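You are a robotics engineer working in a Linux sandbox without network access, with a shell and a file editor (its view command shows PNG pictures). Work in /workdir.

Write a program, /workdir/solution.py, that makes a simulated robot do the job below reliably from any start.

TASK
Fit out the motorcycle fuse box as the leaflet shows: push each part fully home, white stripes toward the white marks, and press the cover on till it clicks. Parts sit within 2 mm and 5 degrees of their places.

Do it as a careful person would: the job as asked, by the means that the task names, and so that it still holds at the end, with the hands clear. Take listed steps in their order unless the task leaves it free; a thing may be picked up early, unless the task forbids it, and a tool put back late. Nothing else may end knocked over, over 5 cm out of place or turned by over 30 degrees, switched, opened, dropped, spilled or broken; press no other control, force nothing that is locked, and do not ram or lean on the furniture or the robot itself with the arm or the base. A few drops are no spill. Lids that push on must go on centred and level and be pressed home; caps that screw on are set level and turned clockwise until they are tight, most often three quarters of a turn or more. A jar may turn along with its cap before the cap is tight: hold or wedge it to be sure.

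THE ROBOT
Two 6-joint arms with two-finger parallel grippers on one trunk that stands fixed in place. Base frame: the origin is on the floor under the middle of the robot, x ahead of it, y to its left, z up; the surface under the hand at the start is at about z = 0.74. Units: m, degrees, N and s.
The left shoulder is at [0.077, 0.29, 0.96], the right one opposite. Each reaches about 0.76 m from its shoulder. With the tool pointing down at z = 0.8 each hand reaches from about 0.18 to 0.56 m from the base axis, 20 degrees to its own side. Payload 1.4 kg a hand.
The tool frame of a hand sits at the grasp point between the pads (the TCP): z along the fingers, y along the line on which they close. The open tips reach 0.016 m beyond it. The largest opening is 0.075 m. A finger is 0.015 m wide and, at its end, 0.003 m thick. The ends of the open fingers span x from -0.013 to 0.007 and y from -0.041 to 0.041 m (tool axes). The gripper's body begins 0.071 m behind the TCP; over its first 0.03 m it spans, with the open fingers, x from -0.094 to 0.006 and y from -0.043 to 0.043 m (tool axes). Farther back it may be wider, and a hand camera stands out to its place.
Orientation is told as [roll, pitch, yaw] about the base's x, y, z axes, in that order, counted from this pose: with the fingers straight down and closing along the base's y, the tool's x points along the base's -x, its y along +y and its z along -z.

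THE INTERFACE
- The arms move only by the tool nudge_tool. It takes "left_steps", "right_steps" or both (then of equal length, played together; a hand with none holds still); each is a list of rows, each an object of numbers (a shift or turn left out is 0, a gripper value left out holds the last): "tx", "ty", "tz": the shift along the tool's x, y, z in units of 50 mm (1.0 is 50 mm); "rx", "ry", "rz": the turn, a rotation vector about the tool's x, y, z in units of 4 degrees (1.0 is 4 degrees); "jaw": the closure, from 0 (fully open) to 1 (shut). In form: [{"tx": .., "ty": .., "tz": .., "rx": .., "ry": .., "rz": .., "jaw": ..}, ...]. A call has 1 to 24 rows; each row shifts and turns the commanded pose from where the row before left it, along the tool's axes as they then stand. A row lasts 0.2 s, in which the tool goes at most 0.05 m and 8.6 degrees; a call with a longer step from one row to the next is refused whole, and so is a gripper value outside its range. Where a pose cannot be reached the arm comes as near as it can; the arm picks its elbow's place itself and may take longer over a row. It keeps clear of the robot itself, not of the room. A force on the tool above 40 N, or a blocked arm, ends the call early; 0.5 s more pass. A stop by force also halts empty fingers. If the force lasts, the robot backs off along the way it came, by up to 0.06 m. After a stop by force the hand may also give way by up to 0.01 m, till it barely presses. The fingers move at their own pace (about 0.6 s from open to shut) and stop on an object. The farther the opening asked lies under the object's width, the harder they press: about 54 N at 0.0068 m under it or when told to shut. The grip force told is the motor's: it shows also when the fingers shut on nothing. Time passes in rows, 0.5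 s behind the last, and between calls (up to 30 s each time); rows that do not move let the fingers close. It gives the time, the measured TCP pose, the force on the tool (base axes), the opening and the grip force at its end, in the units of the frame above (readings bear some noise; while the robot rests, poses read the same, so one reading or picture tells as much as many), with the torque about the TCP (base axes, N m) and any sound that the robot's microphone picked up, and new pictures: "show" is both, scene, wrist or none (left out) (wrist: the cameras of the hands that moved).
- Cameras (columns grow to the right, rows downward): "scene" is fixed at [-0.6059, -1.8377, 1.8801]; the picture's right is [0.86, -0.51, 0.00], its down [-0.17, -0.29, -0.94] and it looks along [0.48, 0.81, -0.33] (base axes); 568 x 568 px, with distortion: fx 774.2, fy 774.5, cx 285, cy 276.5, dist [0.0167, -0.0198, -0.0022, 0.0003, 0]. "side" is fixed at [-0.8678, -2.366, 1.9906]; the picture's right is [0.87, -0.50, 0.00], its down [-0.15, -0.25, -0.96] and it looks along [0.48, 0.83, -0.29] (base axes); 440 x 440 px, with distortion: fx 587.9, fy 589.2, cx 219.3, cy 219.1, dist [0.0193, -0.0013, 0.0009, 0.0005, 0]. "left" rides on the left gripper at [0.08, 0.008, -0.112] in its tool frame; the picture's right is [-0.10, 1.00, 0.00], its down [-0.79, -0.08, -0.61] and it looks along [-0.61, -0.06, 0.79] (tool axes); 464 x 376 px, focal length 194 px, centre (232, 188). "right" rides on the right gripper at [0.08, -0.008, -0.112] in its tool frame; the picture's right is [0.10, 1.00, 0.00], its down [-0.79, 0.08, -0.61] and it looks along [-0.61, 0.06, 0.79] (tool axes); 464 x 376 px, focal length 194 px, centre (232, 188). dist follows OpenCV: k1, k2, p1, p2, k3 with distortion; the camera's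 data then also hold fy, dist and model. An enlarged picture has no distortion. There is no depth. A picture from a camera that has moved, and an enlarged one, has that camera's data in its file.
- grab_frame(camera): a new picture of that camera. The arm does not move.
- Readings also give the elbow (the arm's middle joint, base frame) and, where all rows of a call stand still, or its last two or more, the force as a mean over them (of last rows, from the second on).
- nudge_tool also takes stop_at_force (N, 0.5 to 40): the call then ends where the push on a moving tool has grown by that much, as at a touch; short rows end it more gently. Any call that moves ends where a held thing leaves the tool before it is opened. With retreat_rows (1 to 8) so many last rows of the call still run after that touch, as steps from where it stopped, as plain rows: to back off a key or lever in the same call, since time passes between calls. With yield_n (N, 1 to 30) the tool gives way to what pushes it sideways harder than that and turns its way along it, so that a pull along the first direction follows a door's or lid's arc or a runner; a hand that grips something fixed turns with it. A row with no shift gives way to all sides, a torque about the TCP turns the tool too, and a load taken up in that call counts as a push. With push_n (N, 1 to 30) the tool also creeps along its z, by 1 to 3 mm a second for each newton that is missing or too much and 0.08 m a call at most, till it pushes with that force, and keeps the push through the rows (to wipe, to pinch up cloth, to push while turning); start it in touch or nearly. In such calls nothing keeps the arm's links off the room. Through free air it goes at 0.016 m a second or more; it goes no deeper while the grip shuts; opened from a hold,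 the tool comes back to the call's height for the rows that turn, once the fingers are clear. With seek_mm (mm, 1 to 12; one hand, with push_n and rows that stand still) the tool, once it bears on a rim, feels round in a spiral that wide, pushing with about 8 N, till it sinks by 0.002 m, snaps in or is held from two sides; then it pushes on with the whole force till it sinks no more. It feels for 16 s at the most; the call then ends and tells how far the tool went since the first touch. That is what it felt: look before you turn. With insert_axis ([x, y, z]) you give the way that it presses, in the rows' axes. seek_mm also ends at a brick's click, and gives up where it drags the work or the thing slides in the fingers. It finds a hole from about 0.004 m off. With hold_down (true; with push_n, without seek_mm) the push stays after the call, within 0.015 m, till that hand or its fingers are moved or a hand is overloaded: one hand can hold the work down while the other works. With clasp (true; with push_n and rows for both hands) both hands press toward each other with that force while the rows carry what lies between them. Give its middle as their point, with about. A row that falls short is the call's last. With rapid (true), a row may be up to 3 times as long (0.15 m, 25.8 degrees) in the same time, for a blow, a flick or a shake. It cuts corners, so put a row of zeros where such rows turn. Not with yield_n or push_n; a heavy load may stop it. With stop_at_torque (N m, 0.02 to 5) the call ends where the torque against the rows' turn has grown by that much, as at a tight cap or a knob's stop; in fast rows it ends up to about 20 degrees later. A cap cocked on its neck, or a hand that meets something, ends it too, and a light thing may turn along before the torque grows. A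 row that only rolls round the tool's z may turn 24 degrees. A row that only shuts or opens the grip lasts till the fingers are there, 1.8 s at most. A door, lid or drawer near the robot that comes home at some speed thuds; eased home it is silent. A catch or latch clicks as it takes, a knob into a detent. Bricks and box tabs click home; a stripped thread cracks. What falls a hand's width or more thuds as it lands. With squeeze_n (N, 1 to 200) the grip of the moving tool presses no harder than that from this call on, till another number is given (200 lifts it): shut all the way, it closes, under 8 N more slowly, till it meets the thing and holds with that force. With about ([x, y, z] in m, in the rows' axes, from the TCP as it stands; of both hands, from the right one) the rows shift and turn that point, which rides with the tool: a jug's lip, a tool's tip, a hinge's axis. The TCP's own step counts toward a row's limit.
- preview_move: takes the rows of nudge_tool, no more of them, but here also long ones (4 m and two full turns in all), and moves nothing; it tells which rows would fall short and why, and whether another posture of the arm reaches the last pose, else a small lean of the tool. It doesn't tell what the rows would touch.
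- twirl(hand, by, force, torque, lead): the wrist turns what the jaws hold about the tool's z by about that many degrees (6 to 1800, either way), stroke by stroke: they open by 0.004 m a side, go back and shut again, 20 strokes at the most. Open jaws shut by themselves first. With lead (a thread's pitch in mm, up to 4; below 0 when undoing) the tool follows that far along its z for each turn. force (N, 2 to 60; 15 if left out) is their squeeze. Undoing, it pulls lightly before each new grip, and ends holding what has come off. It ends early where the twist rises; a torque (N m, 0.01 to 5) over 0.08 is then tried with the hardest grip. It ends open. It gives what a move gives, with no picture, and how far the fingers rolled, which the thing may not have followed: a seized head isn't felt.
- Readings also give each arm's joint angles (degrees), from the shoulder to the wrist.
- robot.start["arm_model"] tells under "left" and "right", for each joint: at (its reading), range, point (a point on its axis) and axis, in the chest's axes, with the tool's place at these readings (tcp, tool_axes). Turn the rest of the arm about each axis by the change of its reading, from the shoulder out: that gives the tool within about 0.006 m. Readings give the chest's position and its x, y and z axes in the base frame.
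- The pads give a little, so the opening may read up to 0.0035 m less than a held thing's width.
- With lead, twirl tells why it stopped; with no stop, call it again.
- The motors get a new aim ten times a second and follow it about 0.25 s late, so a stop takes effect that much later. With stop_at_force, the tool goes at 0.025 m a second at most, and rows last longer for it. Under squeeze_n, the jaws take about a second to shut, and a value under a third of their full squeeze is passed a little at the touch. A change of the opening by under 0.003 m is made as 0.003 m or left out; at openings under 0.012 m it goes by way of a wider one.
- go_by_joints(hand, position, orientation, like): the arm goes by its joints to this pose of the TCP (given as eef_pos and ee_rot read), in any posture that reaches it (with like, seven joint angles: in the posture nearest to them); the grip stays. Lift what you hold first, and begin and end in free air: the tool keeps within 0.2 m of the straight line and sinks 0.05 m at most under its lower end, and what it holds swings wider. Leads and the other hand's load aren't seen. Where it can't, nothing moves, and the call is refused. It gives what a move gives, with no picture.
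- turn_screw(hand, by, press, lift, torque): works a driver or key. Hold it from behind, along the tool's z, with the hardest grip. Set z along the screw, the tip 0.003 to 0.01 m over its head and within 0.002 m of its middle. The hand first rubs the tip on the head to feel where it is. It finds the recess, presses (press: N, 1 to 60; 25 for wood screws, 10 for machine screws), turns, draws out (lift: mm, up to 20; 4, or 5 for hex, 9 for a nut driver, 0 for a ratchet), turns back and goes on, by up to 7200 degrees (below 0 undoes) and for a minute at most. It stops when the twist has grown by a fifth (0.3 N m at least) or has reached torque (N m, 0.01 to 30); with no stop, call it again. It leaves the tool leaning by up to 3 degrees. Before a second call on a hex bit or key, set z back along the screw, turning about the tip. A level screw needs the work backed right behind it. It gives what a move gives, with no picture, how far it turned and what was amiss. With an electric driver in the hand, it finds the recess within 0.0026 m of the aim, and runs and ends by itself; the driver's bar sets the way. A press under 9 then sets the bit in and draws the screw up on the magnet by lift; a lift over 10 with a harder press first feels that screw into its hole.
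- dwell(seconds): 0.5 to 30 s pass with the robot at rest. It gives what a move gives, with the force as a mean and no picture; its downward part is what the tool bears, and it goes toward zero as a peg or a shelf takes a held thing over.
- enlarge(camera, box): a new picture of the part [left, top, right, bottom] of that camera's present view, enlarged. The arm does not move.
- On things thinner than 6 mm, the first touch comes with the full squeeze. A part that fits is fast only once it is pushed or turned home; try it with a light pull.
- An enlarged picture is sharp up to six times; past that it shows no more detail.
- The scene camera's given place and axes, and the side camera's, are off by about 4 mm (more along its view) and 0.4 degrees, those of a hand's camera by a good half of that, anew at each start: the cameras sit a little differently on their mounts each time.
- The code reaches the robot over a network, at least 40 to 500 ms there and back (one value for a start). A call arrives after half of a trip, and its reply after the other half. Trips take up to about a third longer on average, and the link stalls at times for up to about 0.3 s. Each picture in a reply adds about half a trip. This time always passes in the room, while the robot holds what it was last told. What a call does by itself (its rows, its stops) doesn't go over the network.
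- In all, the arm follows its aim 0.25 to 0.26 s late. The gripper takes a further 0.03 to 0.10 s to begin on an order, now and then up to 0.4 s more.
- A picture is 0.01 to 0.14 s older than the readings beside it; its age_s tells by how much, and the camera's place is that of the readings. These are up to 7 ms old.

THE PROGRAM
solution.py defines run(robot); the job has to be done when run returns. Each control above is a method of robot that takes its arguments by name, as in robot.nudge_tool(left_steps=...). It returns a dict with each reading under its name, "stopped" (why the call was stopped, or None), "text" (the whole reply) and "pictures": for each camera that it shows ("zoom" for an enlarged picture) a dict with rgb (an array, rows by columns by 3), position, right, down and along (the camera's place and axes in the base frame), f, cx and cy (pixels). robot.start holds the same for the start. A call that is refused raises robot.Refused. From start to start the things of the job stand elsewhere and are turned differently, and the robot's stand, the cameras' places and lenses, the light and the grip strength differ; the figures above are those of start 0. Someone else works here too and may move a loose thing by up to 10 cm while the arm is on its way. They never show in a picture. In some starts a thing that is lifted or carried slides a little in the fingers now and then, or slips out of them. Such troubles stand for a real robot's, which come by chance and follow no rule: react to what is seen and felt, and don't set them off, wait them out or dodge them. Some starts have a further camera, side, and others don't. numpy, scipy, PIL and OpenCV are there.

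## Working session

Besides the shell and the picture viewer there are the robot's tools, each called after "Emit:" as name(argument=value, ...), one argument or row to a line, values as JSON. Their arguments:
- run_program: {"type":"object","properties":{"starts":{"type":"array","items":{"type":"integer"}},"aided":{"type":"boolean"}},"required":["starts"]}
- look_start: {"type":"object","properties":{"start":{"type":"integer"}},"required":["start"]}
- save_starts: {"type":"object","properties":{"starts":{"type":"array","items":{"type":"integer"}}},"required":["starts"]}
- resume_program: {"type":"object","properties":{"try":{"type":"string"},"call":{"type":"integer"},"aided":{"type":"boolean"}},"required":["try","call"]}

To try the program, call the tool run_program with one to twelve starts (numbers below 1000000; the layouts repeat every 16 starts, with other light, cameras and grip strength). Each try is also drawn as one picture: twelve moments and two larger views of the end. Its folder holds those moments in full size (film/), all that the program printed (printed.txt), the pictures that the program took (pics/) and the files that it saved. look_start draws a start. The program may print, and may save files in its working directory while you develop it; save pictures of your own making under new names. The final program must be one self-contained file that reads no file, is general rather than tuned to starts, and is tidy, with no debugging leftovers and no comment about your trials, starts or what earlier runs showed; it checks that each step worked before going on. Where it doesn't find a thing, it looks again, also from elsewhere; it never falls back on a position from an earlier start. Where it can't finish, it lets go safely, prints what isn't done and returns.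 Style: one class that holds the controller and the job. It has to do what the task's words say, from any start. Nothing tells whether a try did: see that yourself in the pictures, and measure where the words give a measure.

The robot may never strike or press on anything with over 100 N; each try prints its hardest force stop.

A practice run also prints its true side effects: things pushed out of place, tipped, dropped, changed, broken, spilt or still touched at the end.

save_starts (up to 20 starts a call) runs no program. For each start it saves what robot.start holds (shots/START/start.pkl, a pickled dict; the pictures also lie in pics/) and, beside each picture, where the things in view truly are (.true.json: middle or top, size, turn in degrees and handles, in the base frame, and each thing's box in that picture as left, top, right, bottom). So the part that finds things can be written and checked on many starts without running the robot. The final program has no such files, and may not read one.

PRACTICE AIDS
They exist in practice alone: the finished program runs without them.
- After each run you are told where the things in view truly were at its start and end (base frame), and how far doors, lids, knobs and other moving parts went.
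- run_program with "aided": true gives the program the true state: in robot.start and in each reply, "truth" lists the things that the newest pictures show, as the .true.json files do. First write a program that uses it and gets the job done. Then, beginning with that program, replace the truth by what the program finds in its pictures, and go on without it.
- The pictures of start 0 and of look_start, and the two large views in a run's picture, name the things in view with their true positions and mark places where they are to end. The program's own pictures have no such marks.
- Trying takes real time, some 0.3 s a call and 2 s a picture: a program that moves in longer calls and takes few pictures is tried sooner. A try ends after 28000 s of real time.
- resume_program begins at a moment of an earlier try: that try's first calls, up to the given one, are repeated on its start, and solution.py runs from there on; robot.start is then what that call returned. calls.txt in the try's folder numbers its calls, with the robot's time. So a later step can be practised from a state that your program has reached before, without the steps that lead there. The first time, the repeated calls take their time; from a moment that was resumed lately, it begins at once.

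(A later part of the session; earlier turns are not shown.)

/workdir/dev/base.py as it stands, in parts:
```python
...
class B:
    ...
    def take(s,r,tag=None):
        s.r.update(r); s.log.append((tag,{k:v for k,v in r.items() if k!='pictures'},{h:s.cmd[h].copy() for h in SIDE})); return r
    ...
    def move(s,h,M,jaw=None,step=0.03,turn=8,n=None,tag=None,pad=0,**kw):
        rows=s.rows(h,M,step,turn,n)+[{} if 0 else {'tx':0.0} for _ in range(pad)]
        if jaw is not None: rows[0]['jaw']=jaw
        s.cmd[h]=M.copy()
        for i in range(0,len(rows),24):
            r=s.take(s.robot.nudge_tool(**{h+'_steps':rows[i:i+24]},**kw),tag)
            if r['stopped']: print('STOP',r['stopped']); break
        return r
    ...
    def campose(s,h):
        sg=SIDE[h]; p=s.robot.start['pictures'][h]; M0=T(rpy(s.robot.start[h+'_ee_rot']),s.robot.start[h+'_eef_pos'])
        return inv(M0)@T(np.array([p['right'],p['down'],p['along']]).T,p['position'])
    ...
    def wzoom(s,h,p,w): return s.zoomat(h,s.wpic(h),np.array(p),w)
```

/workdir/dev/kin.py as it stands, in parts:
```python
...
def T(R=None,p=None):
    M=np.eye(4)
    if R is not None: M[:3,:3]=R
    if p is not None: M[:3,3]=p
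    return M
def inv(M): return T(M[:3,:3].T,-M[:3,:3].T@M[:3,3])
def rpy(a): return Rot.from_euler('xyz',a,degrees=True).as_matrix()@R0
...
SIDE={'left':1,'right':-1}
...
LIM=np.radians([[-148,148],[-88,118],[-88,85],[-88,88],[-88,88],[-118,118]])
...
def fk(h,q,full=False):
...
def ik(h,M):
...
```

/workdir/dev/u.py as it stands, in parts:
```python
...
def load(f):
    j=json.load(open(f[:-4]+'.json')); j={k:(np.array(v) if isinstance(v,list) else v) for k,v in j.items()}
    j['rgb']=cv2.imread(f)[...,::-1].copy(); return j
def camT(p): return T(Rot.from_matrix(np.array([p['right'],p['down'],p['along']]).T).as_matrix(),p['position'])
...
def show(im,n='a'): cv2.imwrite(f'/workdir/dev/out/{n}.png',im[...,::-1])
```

View /workdir/dev/out/a.png

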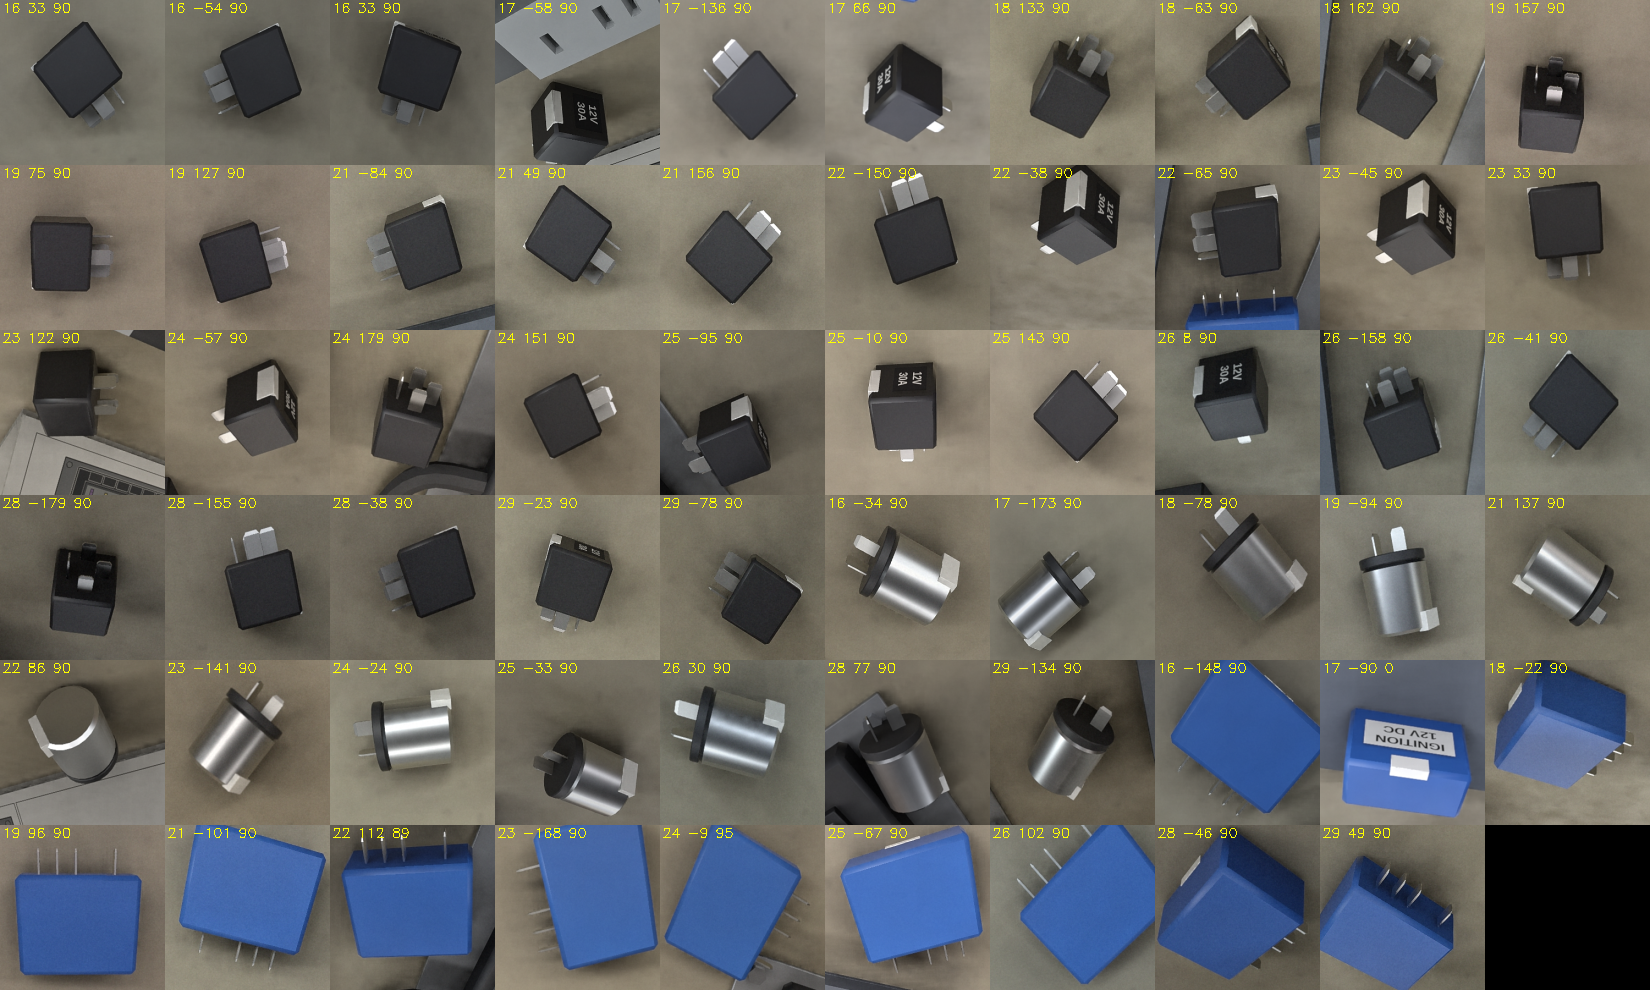

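```bash
cd /workdir; mkdir -p src; cat > src/a_math.py <<'E'
import itertools
from types import SimpleNamespace as Record

import cv2
import numpy as np
from scipy.spatial import ConvexHull
from scipy.spatial.transform import Rotation

MM = 0.001
DEG = np.pi / 180
EX, EY, EZ = np.eye(3)


# ---------------------------------------------------------------- poses

def turn(vector):
    """Rotation matrix of a rotation vector."""
    return cv2.Rodrigues(np.asarray(vector, float))[0]


def turn_of(matrix):
    """Rotation vector of a rotation matrix or pose."""
    return Rotation.from_matrix(matrix[:3, :3]).as_rotvec()


def pose(rotation=None, position=None):
    out = np.eye(4)
    if rotation is not None:
        out[:3, :3] = rotation
    if position is not None:
        out[:3, 3] = position
    return out


def inverse(m):
    return pose(m[:3, :3].T, -m[:3, :3].T @ m[:3, 3])


def apply(m, points):
    return np.asarray(points) @ m[:3, :3].T + m[:3, 3]


def shifted(m, shift):
    return pose(m[:3, :3], m[:3, 3] + shift)


def nudged(m, twist):
    """The pose shifted by twist[:3] and turned about its own origin by twist[3:]."""
    return pose(turn(twist[3:]) @ m[:3, :3], m[:3, 3] + twist[:3])


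def twist_to(a, b):
    """The twist with which nudged(a, twist) is b."""
    return np.r_[b[:3, 3] - a[:3, 3], turn_of(b[:3, :3] @ a[:3, :3].T)]


def apart(a, b):
    """Distance and angle between two poses."""
    twist = twist_to(a, b)
    return np.linalg.norm(twist[:3]), np.linalg.norm(twist[3:])


def unit(vector):
    vector = np.asarray(vector, float)
    return vector / (np.linalg.norm(vector, axis=-1, keepdims=True) + 1e-12)


def frame(y_axis, z_axis):
    """Rotation matrix with these y and z axes."""
    z_axis = unit(z_axis)
    x_axis = unit(np.cross(y_axis, z_axis))
    return np.array([x_axis, np.cross(z_axis, x_axis), z_axis]).T

E
cat > src/c_shape.py <<'E'

# ---------------------------------------------------------------- shapes, made of convex pieces

def piece(points, paint=None):
    """A convex solid, or a flat patch, from its corners in mm. Only painted pieces are looked for."""
    points = np.unique(np.round(np.array(points, float), 6), axis=0) * MM
    planes = None
    if np.ptp(points, axis=0).min() > 1e-6:
        planes = np.unique(np.round(ConvexHull(points).equations, 7), axis=0)
    return Record(points=points, planes=planes, paint=paint)


def block(xs, ys, zs, paint=None, bevel=0.0):
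    """A block between these bounds in mm, with bevelled edges."""
    points = []
    for ends in itertools.product((0, 1), repeat=3):
        corner = np.array([bounds[end] for bounds, end in zip((xs, ys, zs), ends)], float)
        inward = bevel * (1 - 2 * np.array(ends))
        points += [corner + inward * (1 - axis) for axis in np.eye(3)]
    return piece(points, paint)


def around(middle, size):
    return middle - size / 2, middle + size / 2


def drum(rings, paint=None, middle=(0, 0), sides=40):
    """A solid of revolution about z from its (radius, height) rings in mm."""
    angles = np.arange(sides) * 2 * np.pi / sides
    return piece([(middle[0] + r * np.cos(a), middle[1] + r * np.sin(a), z)
                  for r, z in rings for a in angles], paint)


def shape(pieces):
    solids = [p for p in pieces if p.planes is not None]
    return Record(pieces=pieces, solids=solids, planes=np.vstack([p.planes for p in solids]),
                  firsts=np.cumsum([0] + [len(p.planes) for p in solids[:-1]]),
                  points=np.vstack([p.points for p in pieces]))


def ray_spans(body, eye, points):
    """Where rays from the eye (0) through the points (1) enter and leave each solid of a shape."""
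    start = body.planes[:, :3] @ eye + body.planes[:, 3]
    slope = (points - eye) @ body.planes[:, :3].T
    slope[np.abs(slope) < 1e-12] = 1e-12
    meet = -start / slope
    enter = np.maximum.reduceat(np.where(slope < 0, meet, -9.0), body.firsts, axis=1)
    leave = np.minimum.reduceat(np.where(slope > 0, meet, 9.0), body.firsts, axis=1)
    return enter, leave


def hidden_by(things, eye, points):
    """Which points are hidden from the eye by any of the (shape, pose) pairs."""
    hidden = np.zeros(len(points), bool)
    for body, place in things:
        back = inverse(place)
        enter, leave = ray_spans(body, apply(back, eye), apply(back, points))
        hidden |= ((enter < leave) & (enter < 0.998) & (leave > 0)).any(axis=1)
    return hidden

E
cat > src/e_edge.py <<'E'

# ---------------------------------------------------------------- fitting shapes to pictures

def project(view, points):
    """Pixel places (array indices) and depths of points given in the frame of view.camera."""
    local = (points - view.camera[:3, 3]) @ view.camera[:3, :3]
    depth = np.maximum(local[..., 2], 1e-3)
    return local[..., :2] / depth[..., None] * view.f + view.centre - 0.5, local[..., 2]


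def sight(view, pixels):
    """Directions of the rays through pixels."""
    flat = (np.asarray(pixels, float) + 0.5 - view.centre) / view.f
    return unit(np.concatenate([flat, np.ones_like(flat[..., :1])], -1) @ view.camera[:3, :3].T)


def inside(view, pixels, margin=2):
    height, width = view.rgb.shape[:2]
    return ((pixels >= margin) & (pixels <= np.array([width, height]) - 1 - margin)).all(axis=-1)


def sample(image, pixels):
    pixels = pixels.astype(np.float32)
    return cv2.remap(image, pixels[..., 0], pixels[..., 1], cv2.INTER_LINEAR, borderMode=cv2.BORDER_REPLICATE)


def outline(body, place, view, spacing):
    """Points along the visible outlines of a shape's painted pieces, with their outward normals."""
    eye = apply(inverse(place), view.camera[:3, 3])
    all_pixels, all_depths = project(view, apply(place, body.points))
    starts, ends, owners, first = [], [], [], 0
    for index, part in enumerate(body.pieces):
        own = slice(first, first + len(part.points))
        first = own.stop
        if part.paint and all_depths[own].min() > 0.015:
            hull = own.start + cv2.convexHull(all_pixels[own].astype(np.float32), returnPoints=False)[:, 0]
            starts.append(hull)
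            ends.append(np.r_[hull[1:], hull[0]])
            owners.append(np.full(len(hull), index))
    if not starts:
        return None
    starts, ends, owners = map(np.concatenate, (starts, ends, owners))
    along = all_pixels[ends] - all_pixels[starts]
    lengths = np.linalg.norm(along, axis=1)
    counts = np.minimum(np.ceil((lengths - 1.5) / spacing), 80).clip(0).astype(int)
    side = np.repeat(np.arange(len(counts)), counts)
    share = ((np.arange(len(side)) - np.repeat(np.cumsum(counts) - counts, counts) + 0.5) / counts[side])[:, None]
    local = body.points[starts[side]] * (1 - share) + body.points[ends[side]] * share
    normals = unit(along[side][:, ::-1] * [1, -1])
    owners, weights = owners[side], np.minimum(lengths[side] / counts[side] / spacing, 1.0)
    pixels, depths = project(view, apply(place, local))
    keep = inside(view, pixels)
    if not keep.any():
        return None
    local, normals, owners, weights, pixels, depths = (
        a[keep] for a in (local, normals, owners, weights, pixels, depths))
    paints = np.array([p.paint or "" for p in body.pieces])[owners]
    # An outline shows only where the ray just outside it is free and meets no like-painted piece behind.
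    outside = view.camera[:3, 3] + sight(view, pixels + normals) * np.linalg.norm(
        apply(place, local) - view.camera[:3, 3], axis=1)[:, None]
    enter, leave = ray_spans(body, eye, apply(inverse(place), outside))
    alike = paints[:, None] == np.array([p.paint or "" for p in body.solids])
    flat = np.array([p.planes is None for p in body.pieces])[owners]
    blocked = (enter < leave) & (leave > 0) & np.where(flat[:, None], leave < 0.999, alike | (leave < 1.001))
    keep = ~blocked.any(axis=1)
    for side_step in (-3, 3):
        beside = view.camera[:3, 3] + sight(view, pixels + side_step * normals) * np.linalg.norm(
            outside - view.camera[:3, 3], axis=1)[:, None]
        keep &= ~hidden_by(view.blockers, view.camera[:3, 3], beside)
    if not keep.any():
        return None
    return Record(local=local[keep], pixels=pixels[keep], normals=normals[keep], weights=weights[keep],
                  paints=paints[keep], owners=owners[keep])


def edge_strength(paints, step, level):
    """How well colour steps (inside minus outside) suit the outlines of pieces with these paints."""
    strength = np.zeros(step.shape[:-1], np.float32)
    for paint in set(paints):
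        own = paints == paint
        contrast = CONTRAST.get(paint)
        if contrast is None:
            grey = step[own].mean(axis=-1)
            strength[own] = np.sqrt(grey ** 2 + 3 * ((step[own] - grey[..., None]) ** 2).sum(axis=-1))
        else:
            strength[own] = step[own] @ contrast
    return strength / (level + 25)


def find_edges(view, line, reach):
    """For each outline point, the offset in pixels to the best edge along its normal, and its strength."""
    offsets = np.arange(-reach - 2, reach + 3)
    tangents = line.normals[:, ::-1] * [1, -1]
    track = line.pixels[:, None] + offsets[:, None] * line.normals[:, None]
    colours = sum(sample(view.rgb, track + t * tangents[:, None]) for t in (-1.2, 0, 1.2)) / 3
    step = colours[:, :-2] - colours[:, 2:]
    strength = edge_strength(line.paints, step, colours.mean(axis=(1, 2))[:, None])
    middle = strength[:, 1:-1]
    peak = (middle >= strength[:, :-2]) & (middle > strength[:, 2:]) & (middle > 0)
    merit = np.where(peak, np.sqrt(middle.clip(0, 0.3)) * np.exp(-0.5 * (offsets[2:-2] / (0.8 * reach)) ** 2), 0)
    rows, best = np.arange(len(merit)), merit.argmax(axis=1)
    left, top, right = (strength[rows, best + k] for k in range(3))
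    fine = 0.5 * (left - right) / np.minimum(left - 2 * top + right, -1e-6)
    return offsets[2:-2][best] + fine.clip(-0.5, 0.5), np.where(merit[rows, best] > 0, top, 0)


def pixel_slopes(view, line, place):
    """How far each outline point moves along its normal, in pixels, for a twist of the shape."""
    points = apply(place, line.local)
    local = (points - view.camera[:3, 3]) @ view.camera[:3, :3]
    push = np.c_[line.normals, -(line.normals * local[:, :2]).sum(axis=1) / local[:, 2]] * view.f / local[:, 2:]
    push = push @ view.camera[:3, :3].T
    return np.c_[push, np.cross(points - place[:3, 3], push)]


def belief(shift, tilt, axes=None):
    """Information matrix of a pose known to within these spreads (mm, degrees) along the given axes."""
    spreads = np.r_[np.ones(3) * shift * MM, np.ones(3) * tilt * DEG]
    axes = np.kron(np.eye(2), np.eye(3) if axes is None else axes[:3, :3])
    return axes @ np.diag(spreads ** -2.0) @ axes.T


def fit_edges(body, place, views, prior, expected=None, reaches=(6, 4, 3, 2), spacing=5):
    """Refines a pose so that the shape's outlines lie on edges. Gives the pose, its information and support."""
    expected = place if expected is None else expected
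    result = Record(pose=place, info=prior, support=0.0, count=0.0, by_paint={})
    for reach in reaches:
        slopes, offsets, strengths, weights, paints = [], [], [], [], []
        for view in views:
            line = outline(body, place, view, spacing)
            if line is not None:
                offset, strength = find_edges(view, line, reach)
                slopes.append(pixel_slopes(view, line, place))
                offsets.append(offset)
                strengths.append(strength)
                weights.append(line.weights)
                paints.append(line.paints)
        if not slopes:
            return result
        slopes, offsets, strengths, weights, paints = map(
            np.concatenate, (slopes, offsets, strengths, weights, paints))
        clear = (strengths.clip(0, 0.12) / 0.12) ** 2
        pull, twist = twist_to(place, expected), np.zeros(6)
        for scale in np.geomspace(0.7 * reach, max(0.6, 0.25 * reach), 5):
            trust = weights * clear / (1 + ((offsets - slopes @ twist) / scale) ** 2) ** 2
            info = prior + (slopes.T * trust) @ slopes
            twist = np.linalg.solve(info, slopes.T @ (trust * offsets) + prior @ pull)
        place = nudged(place, twist)
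        hits = weights * np.sqrt(clear) * np.exp(-0.5 * (offsets - slopes @ twist) ** 2)
        result = Record(pose=place, info=info, support=hits.sum() / weights.sum(), count=weights.sum(),
                        by_paint={p: (hits[paints == p].sum(), weights[paints == p].sum()) for p in set(paints)})
    return result


def edge_maps(view, paint, shrink):
    """Strength of this paint's outline at each pixel of the shrunk picture, for eight outward directions."""
    if (paint, shrink) not in view.cache:
        small = cv2.resize(view.rgb, None, fx=1 / shrink, fy=1 / shrink, interpolation=cv2.INTER_AREA)
        small = cv2.GaussianBlur(small, (0, 0), 0.6)
        level = cv2.blur(small.mean(axis=2), (7, 7))
        dx, dy = (cv2.Sobel(small, -1, a, 1 - a, scale=0.25) for a in (1, 0))
        maps = np.array([edge_strength(np.array([paint]), -(np.cos(a) * dx + np.sin(a) * dy)[None], level)[0]
                         for a in np.arange(12) * np.pi / 6])
        across = np.abs(np.roll(maps, 3, axis=0))
        maps = ((maps - 0.6 * across).clip(0, 0.2) / 0.2).astype(np.float32)
        view.cache[paint, shrink] = np.array([cv2.GaussianBlur(m, (0, 0), 0.8) for m in maps])
    return view.cache[paint, shrink]


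def slide_search(body, place, view, radius, shrink):
    """Slides a shape across the line of sight by up to radius pixels. Gives the best score and pose."""
    line = outline(body, place, view, 2.5 * shrink)
    if line is None:
        return 0.0, place
    span = int(np.ceil(radius / shrink))
    cells = np.round((line.pixels + 0.5) / shrink - 0.5).astype(int)
    ways = np.round(np.arctan2(line.normals[:, 1], line.normals[:, 0]) * 6 / np.pi).astype(int) % 12
    total = np.zeros((2 * span + 1, 2 * span + 1), np.float32)
    for paint in set(line.paints):
        if (paint, shrink, span) not in view.cache:
            view.cache[paint, shrink, span] = np.pad(edge_maps(view, paint, shrink),
                                                     ((0, 0), (span, span + 1), (span, span + 1)))
        maps = view.cache[paint, shrink, span]
        for i in np.flatnonzero(line.paints == paint):
            u, v = cells[i]
            total += line.weights[i] * maps[ways[i], v:v + 2 * span + 1, u:u + 2 * span + 1]
    steps = np.arange(-span, span + 1)
    total *= 1 - 0.1 * (steps[:, None] ** 2 + steps ** 2) / span ** 2
    v, u = np.unravel_index(total.argmax(), total.shape)
    pivot = apply(place, line.local).mean(axis=0)
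    pixel = project(view, pivot)[0]
    before, after = sight(view, pixel), sight(view, pixel + shrink * np.array([u - span, v - span]))
    shift = (after - before) * np.linalg.norm(pivot - view.camera[:3, 3])
    return total[v, u] / (line.weights.sum() + 5), shifted(place, shift)

E
cat > dev/boxm.py <<'E'
BP=dict(zt=36.,zs=36.,xr=10.3,pr=50.,sr=30.,sf=32.,xm=62.3,ym=40.,smx=25.5,smy=56.,xd=62.3,yd=-50.,sdx=16.,sdy=22.,xs=-41.7,ssx=28.,ssy=152.,pf=26.,
 sw=2.8,sl=8.3,r1=8.,r2=8.4,r3=-7.,f1=6.,f2=-5.,m0=1.8,m1=17.,m2=9.,m3=1.,m4=-16.,d0=0.,d1=5.,fs=4.65,fl=7.2,fw=2.6,zb=22.,bx0=-77.,bx1=80.,by=98.)
def boxmodel(P):
    g=Record(**P); ps=[]
    def top(x,y,sx,sy,z):
        ps.append(block(around(x,sx),around(y,sy),(z,z),'light')); ps.append(block(around(x,sx),around(y,sy),(g.zb,z-0.05)))
    def slot(x,y,sx,sy,z): ps.append(block(around(x,sx),around(y,sy),(z,z),'dark'))
    for k in (1.5,0.5,-0.5):
        y=k*g.pr; top(g.xr,y,g.sr,g.sr,g.zt); slot(g.xr+g.r1,y,g.sw,g.sl,g.zt); slot(g.xr+g.r3,y,g.sl,g.sw,g.zt)
        for s in (1,-1): slot(g.xr,y+s*g.r2,g.sl,g.sw,g.zt)
    y=-1.5*g.pr; top(g.xr,y,g.sf,g.sf,g.zt); slot(g.xr+g.f1,y,g.sw,g.sl,g.zt); slot(g.xr+g.f2,y,g.sl,g.sw,g.zt)
    top(g.xm,g.ym,g.smx,g.smy,g.zt)
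    for m in (g.m1,g.m2,g.m3,g.m4): slot(g.xm+g.m0,g.ym+m,g.sl,g.sw,g.zt)
    top(g.xd,g.yd,g.sdx,g.sdy,g.zt)
    for s in (1,-1): slot(g.xd+g.d0,g.yd+s*g.d1,g.sl,g.sw,g.zt)
    top(g.xs,0,g.ssx,g.ssy,g.zs)
    for k in range(6):
        for s in (1,-1): slot(g.xs+s*g.fs,(k-2.5)*g.pf,g.fl,g.fw,g.zs)
    return shape(ps)
CONTRAST={'light':np.ones(3,np.float32)/3,'dark':-np.ones(3,np.float32)/3}
def mkview(p,blockers=()):
    return Record(rgb=p['rgb'].astype(np.float32),f=p['f'],centre=np.array([p['cx'],p['cy']]),camera=camT(p),blockers=list(blockers),cache={})
def draw(view,body,place,im=None,k=1,col=(255,0,0)):
    if im is None: im=cv2.resize(view.rgb.clip(0,255).astype(np.uint8),None,fx=k,fy=k,interpolation=cv2.INTER_CUBIC)
    l=outline(body,place,view,2.5)
    if l is not None:
        for u,v in np.round((l.pixels+0.5)*k-0.5).astype(int): im[v,u]=col
    return im
def tile(ims,n):
    ims=list(ims)
    while len(ims)%n: ims.append(ims[0]*0)
    return np.vstack([np.hstack(ims[i:i+n]) for i in range(0,len(ims),n)])
E
cat > dev/t1.py <<'E'
from u import *
import time
for f in ('src/a_math.py','src/c_shape.py','src/e_edge.py','dev/boxm.py'): exec(open(f).read())
B=boxmodel(BP); ims=[]; out=[]
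for f in sorted(glob.glob('runs/00[78]*/set.pkl')):
    D=pickle.load(open(f,'rb')); c=D['box']; M0=pose(None,[c[0],c[1],0.74])
    if '25' in f: M0=pose(None,[0.55,-0.07,0.74])
    for p in D['pics']:
        if p['kind']!='box': continue
        v=mkview(p); t=time.time()
        best=max((slide_search(B,nudged(M0,np.r_[v.camera[:3,2]*d,0,0,a*DEG]),v,60,3) for d in (-0.012,0,0.012) for a in (-3,0,3)),key=lambda a:a[0])
        r=fit_edges(B,best[1],[v],belief(20,5),reaches=(8,6,4,3,2,2))
        C=M0@inverse(r.pose)@v.camera; Tt=C@inverse(v.camera)@p['pose']; e=twist_to(p['pose'],Tt)
        print(f[14:16],p['h'][0],'%.2f %.2f'%(best[0],r.support),np.r_[e[:3]*1000,e[3:]/DEG].round(1),np.degrees(p['q']).round(),'%.2f'%(time.time()-t))
        ims.append(draw(v,B,r.pose)); out.append((f,p,r.pose,r.support,M0))
pickle.dump(out,open('dev/out/boxfits.pkl','wb'))
show(tile(ims[:12],4))
E
python3 dev/t1.py | head -48
```

```text
11 l 0.56 0.92 [-1.1  8.4 -0.8  2.4  2.5 -0.7] [-33.  53. -41.  53.  -1.  -0.] 0.07
11 l 0.49 0.87 [-2.2  9.1  0.8  2.3  2.6 -0.7] [-31.  63. -51.  60.  -0.  -0.] 0.06
11 l 0.53 0.87 [-1.2 10.5 -4.7  2.9  2.6 -0.5] [-35.  63. -44.  37.  -0.  -0.] 0.06
11 r 0.61 0.95 [-1.8 -1.8 -4.  -0.4  1.   0.1] [ 30.  53. -42.  57.  -0.  -0.] 0.06
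11 r 0.59 0.87 [-1.5 -3.5 -3.  -0.5  0.9  0.2] [ 35.  59. -42.  49.  -0.  -0.] 0.06
11 r 0.59 0.90 [-0.5 -4.5 -2.3 -0.3  1.  -0.2] [ 25.  64. -51.  53.   0.  -0.] 0.05
4/ l 0.50 0.89 [ 1.9  8.8 -7.7  1.8  2.5 -1. ] [-34.  58. -47.  46.  -0.  -0.] 0.05
4/ l 0.41 0.88 [ 1.9 10.1 -7.1  1.6  2.5 -0.9] [-33.  64. -51.  46.  -0.  -0.] 0.06
4/ l 0.39 0.83 [  5.2  12.5 -11.1   2.3   2.3  -0.8] [-36.  68. -49.  23.   0.  -0.] 0.06
4/ r 0.57 0.94 [-1.7 -0.7  0.5 -0.4 -1.5  1.2] [ 23.  54. -43.  56.  -0.  -0.] 0.06
4/ r 0.58 0.88 [-1.6  0.3  2.1 -0.2 -1.7  1.3] [ 28.  59. -41.  46.  -0.  -0.] 0.07
4/ r 0.52 0.88 [-1.6 -2.2  2.7 -0.5 -1.6  1. ] [ 18.  63. -47.  45.  -0.   0.] 0.06
16 l 0.49 0.95 [-1.4 -6.8  0.9  1.5 -2.5 -2.8] [-40.  54. -40.  43.  -1.  -0.] 0.06
16 l 0.44 0.47 [ 6.6 -8.9 -4.8 -0.4 -1.9 -3.9] [-40.  60. -43.  43.  -0.  -0.] 0.07
16 l 0.34 0.88 [-0.9 -4.8  2.1  2.  -2.9 -1.9] [-42.  65. -43.  21.  -0.  -1.] 0.06
16 r 0.60 0.96 [-0.8 -0.2 -2.7 -0.6 -0.9  1.1] [ 20.  53. -43.  66.  -1.  -0.] 0.06
16 r 0.64 0.90 [-1.1  1.7 -1.5 -0.5 -1.   1.4] [ 26.  60. -44.  60.  -0.   0.] 0.06
16 r 0.62 0.91 [-0.8 -0.7 -1.1 -0.7 -0.8  1. ] [ 15.  64. -54.  61.  -0.   0.] 0.06
17 l 0.59 0.96 [-4.5  9.6 -5.4  2.9  2.8 -0.6] [-29.  51. -38.  56.  -0.  -0.] 0.06
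17 l 0.47 0.93 [-5.1 10.7 -3.9  2.7  2.9 -0.6] [-26.  60. -46.  60.  -0.  -0.] 0.06
17 l 0.58 0.91 [-5.4 11.9 -9.   3.2  2.9 -0.6] [-31.  64. -51.  47.  -0.  -0.] 0.05
17 r 0.54 0.90 [-4.9 -6.9 -4.  -0.2  1.5 -0.6] [ 34.  56. -47.  57.  -0.   0.] 0.05
17 r 0.56 0.86 [-4.2 -8.  -3.4 -0.2  1.5 -0.5] [ 39.  65. -53.  51.  -0.   0.] 0.06
17 r 0.49 0.84 [-4.  -8.8 -4.3  0.   1.7 -0.8] [ 29.  61. -43.  43.  -0.   0.] 0.06
18 l 0.52 0.94 [-6.2 -7.8  7.9 -1.2 -1.6  1.3] [-35.  58. -47.  45.  -0.  -0.] 0.06
18 l 0.55 0.93 [-6.1 -6.9  6.8 -1.1 -1.6  1.4] [-33.  65. -51.  46.   0.  -0.] 0.06
18 l 0.44 0.88 [-6.7 -3.5  8.7 -1.3 -1.1  1.6] [-36.  69. -49.  23.  -0.  -0.] 0.05
18 r 0.60 0.95 [-1.5  0.1  0.7  0.1 -0.5  1. ] [ 23.  56. -45.  57.   0.   0.] 0.06
18 r 0.62 0.88 [-1.8 -0.4  1.9  0.2 -0.6  1.1] [ 28.  59. -42.  46.   0.   0.] 0.06
18 r 0.58 0.89 [-1.1 -3.2  2.6 -0.  -0.6  0.7] [ 18.  63. -48.  45.   0.   0.] 0.06
19 l 0.51 0.94 [-2.2 11.7 -7.5  1.2  3.2 -0.2] [-38.  57. -40.  34.  -0.  -1.] 0.05
19 l 0.46 0.90 [-2.1 11.8 -6.3  1.1  3.1 -0.1] [-37.  64. -46.  36.  -0.  -0.] 0.06
19 r 0.56 0.95 [-4.  -7.  -4.   0.3  2.1  1. ] [ 18.  56. -47.  61.  -0.   0.] 0.05
19 r 0.50 0.91 [-4.2 -8.5 -4.9  0.1  2.2  1.2] [ 23.  65. -54.  58.  -0.   0.] 0.05
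19 r 0.51 0.91 [-4.2 -7.3 -3.7  0.3  2.   1.1] [ 14.  64. -51.  50.  -0.   0.] 0.05
21 l 0.52 0.95 [-9.5 -0.5  0.4 -1.  -0.1  1.2] [-44.  62. -52.  44.  -0.  -1.] 0.06
21 l 0.51 0.92 [-9.6 -0.1  0.5 -0.9 -0.2  1.2] [-43.  62. -43.  36.  -0.  -0.] 0.06
21 r 0.64 0.96 [-2.7 -1.6 -2.9  1.2 -0.6 -2.1] [ 15.  54. -45.  69.  -0.   0.] 0.06
21 r 0.62 0.90 [-3.6  1.1 -1.9  1.2 -0.8 -1.9] [ 20.  57. -40.  61.  -0.   0.] 0.06
21 r 0.70 0.92 [-2.1 -1.6 -1.4  1.5 -0.6 -1.9] [ 10.  59. -44.  57.  -0.   0.] 0.05
22 l 0.59 0.95 [-5.6 -2.   1.7 -0.3 -0.6  1.9] [-37.  58. -48.  54.  -0.  -1.] 0.05
22 l 0.57 0.90 [-6.  -0.7  1.   0.  -0.5  1.9] [-36.  62. -47.  52.  -0.  -0.] 0.06
22 l 0.48 0.88 [-5.4  2.7 -0.4 -0.2 -0.   1.9] [-38.  64. -44.  29.  -0.  -0.] 0.05
22 r 0.52 0.96 [ 0.4  6.   2.7 -0.1 -3.2  0.6] [ 26.  52. -42.  62.  -0.   0.] 0.05
22 r 0.50 0.88 [-0.3  8.5  3.5  0.2 -3.2  0.9] [ 31.  62. -50.  60.  -0.   0.] 0.06
22 r 0.53 0.92 [ 0.1  4.9  4.6 -0.4 -3.1  0.6] [ 20.  64. -52.  57.  -0.   0.] 0.05
23 l 0.55 0.89 [-2.1  2.9 -0.   0.3  0.8  0.9] [-37.  58. -48.  53.  -0.  -1.] 0.06
23 l 0.58 0.87 [-1.6  3.2  0.8  0.4  0.8  1. ] [-36.  61. -47.  52.  -0.  -0.] 0.07
```

View /workdir/dev/out/a.png

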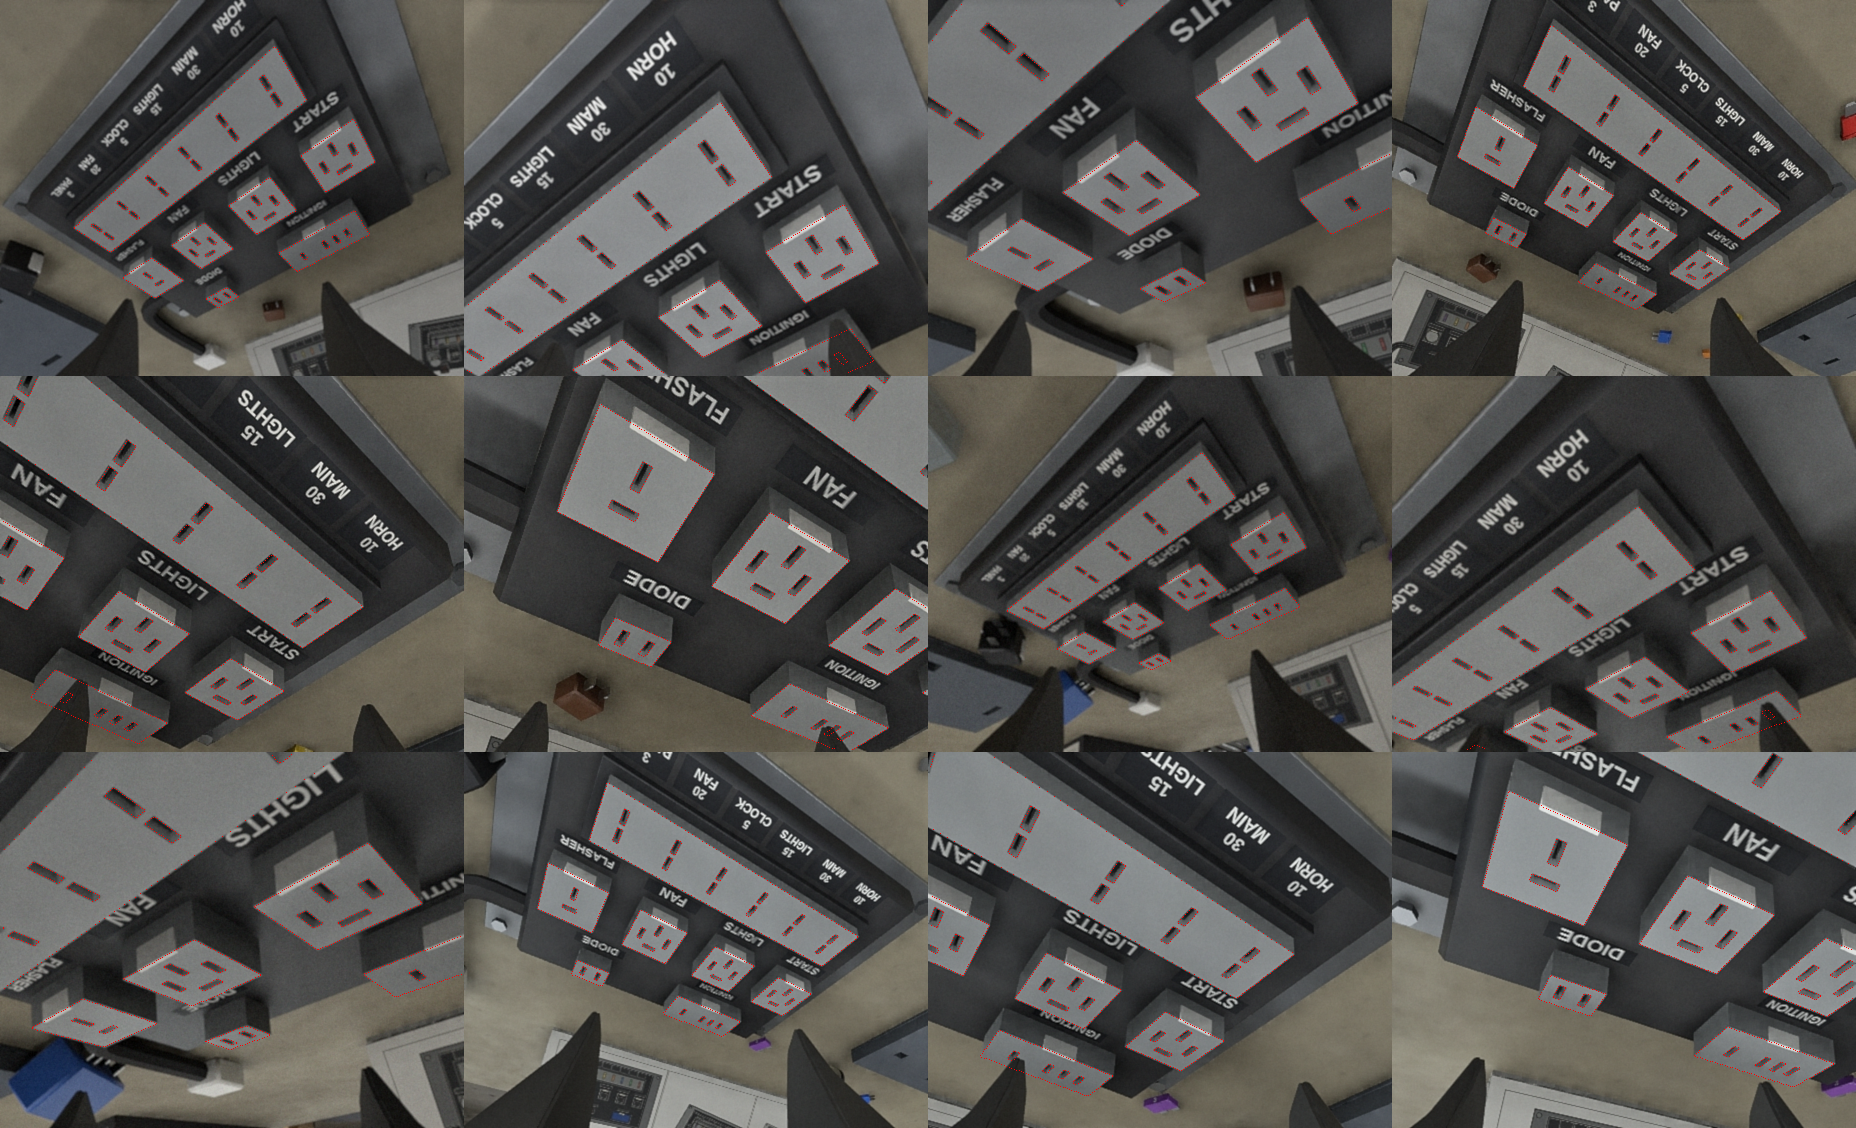

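```bash
cd /workdir; cat > dev/ba.py <<'E'
def ba(model,P,obs,free,iters=4,reach=3,prior=None,spacing=5,sig=1.0,verbose=True):
    """obs: list of dict(views,pose,[prior,expected]); refines params"""
    P=dict(P); P0=dict(P)
    for it in range(iters):
        Bm=model(P); eps=2e-3; Bs=[model({**P,k:P[k]+eps}) for k in free]
        H=np.eye(len(free))/sig**2; g=np.array([P0[k]-P[k] for k in free])/sig**2; res=[]
        for o in obs:
            pr=o.get('prior',belief(20,5)); r=fit_edges(Bm,o['pose'],o['views'],pr,o.get('expected'),reaches=(reach,2)); o['pose']=r.pose; o['support']=r.support
            Js,Ks,es,ws=[],[],[],[]
            for v in o['views']:
                l=outline(Bm,r.pose,v,spacing)
                if l is None: continue
                ls=[outline(b,r.pose,v,spacing) for b in Bs]
                if any(x is None or len(x.local)!=len(l.local) or np.abs(x.pixels-l.pixels).max()>0.2 for x in ls): continue
                e,s=find_edges(v,l,reach)
                Ks.append(np.array([((x.pixels-l.pixels)*l.normals).sum(1)/eps for x in ls]).T); Js.append(pixel_slopes(v,l,r.pose)); es.append(e)
                ws.append(l.weights*(s.clip(0,0.12)/0.12)**2/(1+(e/(0.4*reach))**2)**2)
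            if not Js: continue
            J,K,e,w=map(np.concatenate,(Js,Ks,es,ws)); A=np.linalg.inv((J.T*w)@J+pr); KJ=(K.T*w)@J
            gp=J.T@(w*e)+(pr@twist_to(r.pose,o['expected']) if 'expected' in o else 0)
            H+=(K.T*w)@K-KJ@A@KJ.T; g+=K.T@(w*e)-KJ@A@gp; res.append(np.sqrt((w*e*e).sum()/w.sum()))
        d=np.linalg.solve(H,g)
        for k,x in zip(free,d): P[k]+=x
        if verbose: print(it,len(res),'rms %.3f'%np.mean(res),'sup %.3f'%np.mean([o['support'] for o in obs]))
    print(', '.join('%s=%.2f(%.2f)'%(k,P[k],s) for k,s in zip(free,np.sqrt(np.diag(np.linalg.inv(H))))))
    return P
E
cat > dev/t2.py <<'E'
from u import *
for f in ('src/a_math.py','src/c_shape.py','src/e_edge.py','dev/boxm.py','dev/ba.py'): exec(open(f).read())
obs=[dict(views=[mkview(p)],pose=M) for f,p,M,s,M0 in pickle.load(open('dev/out/boxfits.pkl','rb')) if s>0.8][::2]
P=ba(boxmodel,BP,obs,[k for k in BP if k not in('zt','xr','pr','zb','bx0','bx1','by')],iters=3)
E
time python3 dev/t2.py
```

```text
0 37 rms 0.306 sup 0.909
1 38 rms 0.196 sup 0.950
2 36 rms 0.191 sup 0.953
zs=36.07(0.03), sr=30.28(0.02), sf=32.20(0.03), xm=62.14(0.05), ym=40.03(0.03), smx=26.20(0.05), smy=56.21(0.06), xd=62.17(0.06), yd=-49.97(0.03), sdx=16.09(0.07), sdy=22.22(0.07), xs=-41.61(0.02), ssx=28.18(0.02), ssy=152.29(0.05), pf=26.00(0.01), sw=2.92(0.02), sl=8.32(0.03), r1=8.00(0.02), r2=8.39(0.01), r3=-6.93(0.03), f1=6.04(0.03), f2=-4.91(0.05), m0=2.07(0.06), m1=16.93(0.06), m2=8.94(0.06), m3=0.95(0.06), m4=-16.05(0.05), d0=0.01(0.07), d1=5.00(0.03), fs=4.60(0.01), fl=7.35(0.03), fw=2.91(0.02)
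real	0m6.848s
user	0m6.947s
sys	0m0.089s
```

```bash
cd /workdir
cat > dev/e5.py <<'E'
def jmove(b,h,q1,jaw=None,pad=2):
    q0=ik(h,b.cmd[h]); n=max(2,int(np.abs(q1-q0).max()/0.06)+1); rows=[]
    for k in range(1,n+1):
        M=fk(h,q0+(q1-q0)*k/n); rows+=b.rows(h,M,0.045,8); b.cmd[h]=M
    rows+=[{'tx':0.0} for _ in range(pad)]
    if jaw is not None: rows[0]['jaw']=jaw
    for i in range(0,len(rows),24):
        r=b.take(b.robot.nudge_tool(**{h+'_steps':rows[i:i+24]}))
        if r['stopped']: print('STOP',r['stopped'])
HP=np.array([[0,0,0.016],[0.11,0,-0.12],[-0.094,0.06,-0.06],[-0.094,-0.06,-0.06],[0,0.06,-0.06],[0,-0.06,-0.06],[-0.044,0,-0.2]])
def run(robot):
    b=B(robot); pics=[]; rng=np.random.default_rng(1)
    home={h:T(rpy([0,0,0]),[0.25,0.4*SIDE[h],1.0]) for h in SIDE}
    for h in SIDE: b.move(h,home[h],step=0.045)
    def keep(p,**k):
        p=dict(p); p.update(k); p['q']=b.q(k['h']); p['pose']=b.pose(k['h']); p['w']=b.r[k['h']+'_grip_width']; p['qc']=ik(k['h'],b.cmd[k['h']]); p['mount']=b.campose(k['h']); pics.append(p)
    hold=[t for t in robot.start['truth'] if 'fuse holder' in t['name']][0]
    c=np.array(hold['centre'])+[0.015,-0.28,0.02]
    for h in SIDE:
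        M=T(rpy([0,12,0]),[0.28,0.45*SIDE[h],0.82]); b.move(h,M)
        for jaw,w in ((0,150),(0.5,110),(0.8,78),(0.92,78),(1,78)):
            b.move(h,M,jaw=jaw,pad=4); keep(b.wzoom(h,b.pose(h)[:3,3],w),h=h,kind='finger')
        b.move(h,home[h],jaw=0); n=0; X=b.campose(h); tries=0
        while n<22 and tries<400000:
            tries+=1
            q=rng.uniform(LIM[:,0]+0.1,LIM[:,1]-0.1); q[0]=-SIDE[h]*rng.uniform(-0.1,1.0); q[1]=rng.uniform(0.2,1.4); q[2]=rng.uniform(-1.1,0.8)
            M=fk(h,q); C=M@X; l=C[:3,:3].T@(c-C[:3,3]); d=np.linalg.norm(l)
            if not(0.16<d<0.33 and l[2]>0 and -0.7<l[1]/l[2]<-0.15 and abs(l[0]/l[2])<0.6 and C[2,3]>0.88): continue
            q0=ik(h,b.cmd[h]); good=True
            for s in np.linspace(0,1,15):
                Ms=fk(h,q0+(q-q0)*s); P=HP@Ms[:3,:3].T+Ms[:3,3]
                if P[:,2].min()<0.81 or P[:,0].max()>0.66 or P[:,0].min()<0.17 and P[:,2].min()<0.97 or (P[:,1]*SIDE[h]).min()<-0.2: good=False;break
            if not good: continue
            jmove(b,h,q); n+=1; keep(b.wzoom(h,c,min(460,0.24/d*194.5*1.25)),h=h,kind='box')
        jmove(b,h,ik(h,T(rpy([0,0,0]),[0.35,0.2*SIDE[h],1.05]))); b.move(h,home[h])
    pickle.dump(dict(pics=pics,box=c),open('set.pkl','wb'))
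E
./mk dev/e5.py
```

```text
(no output)
```

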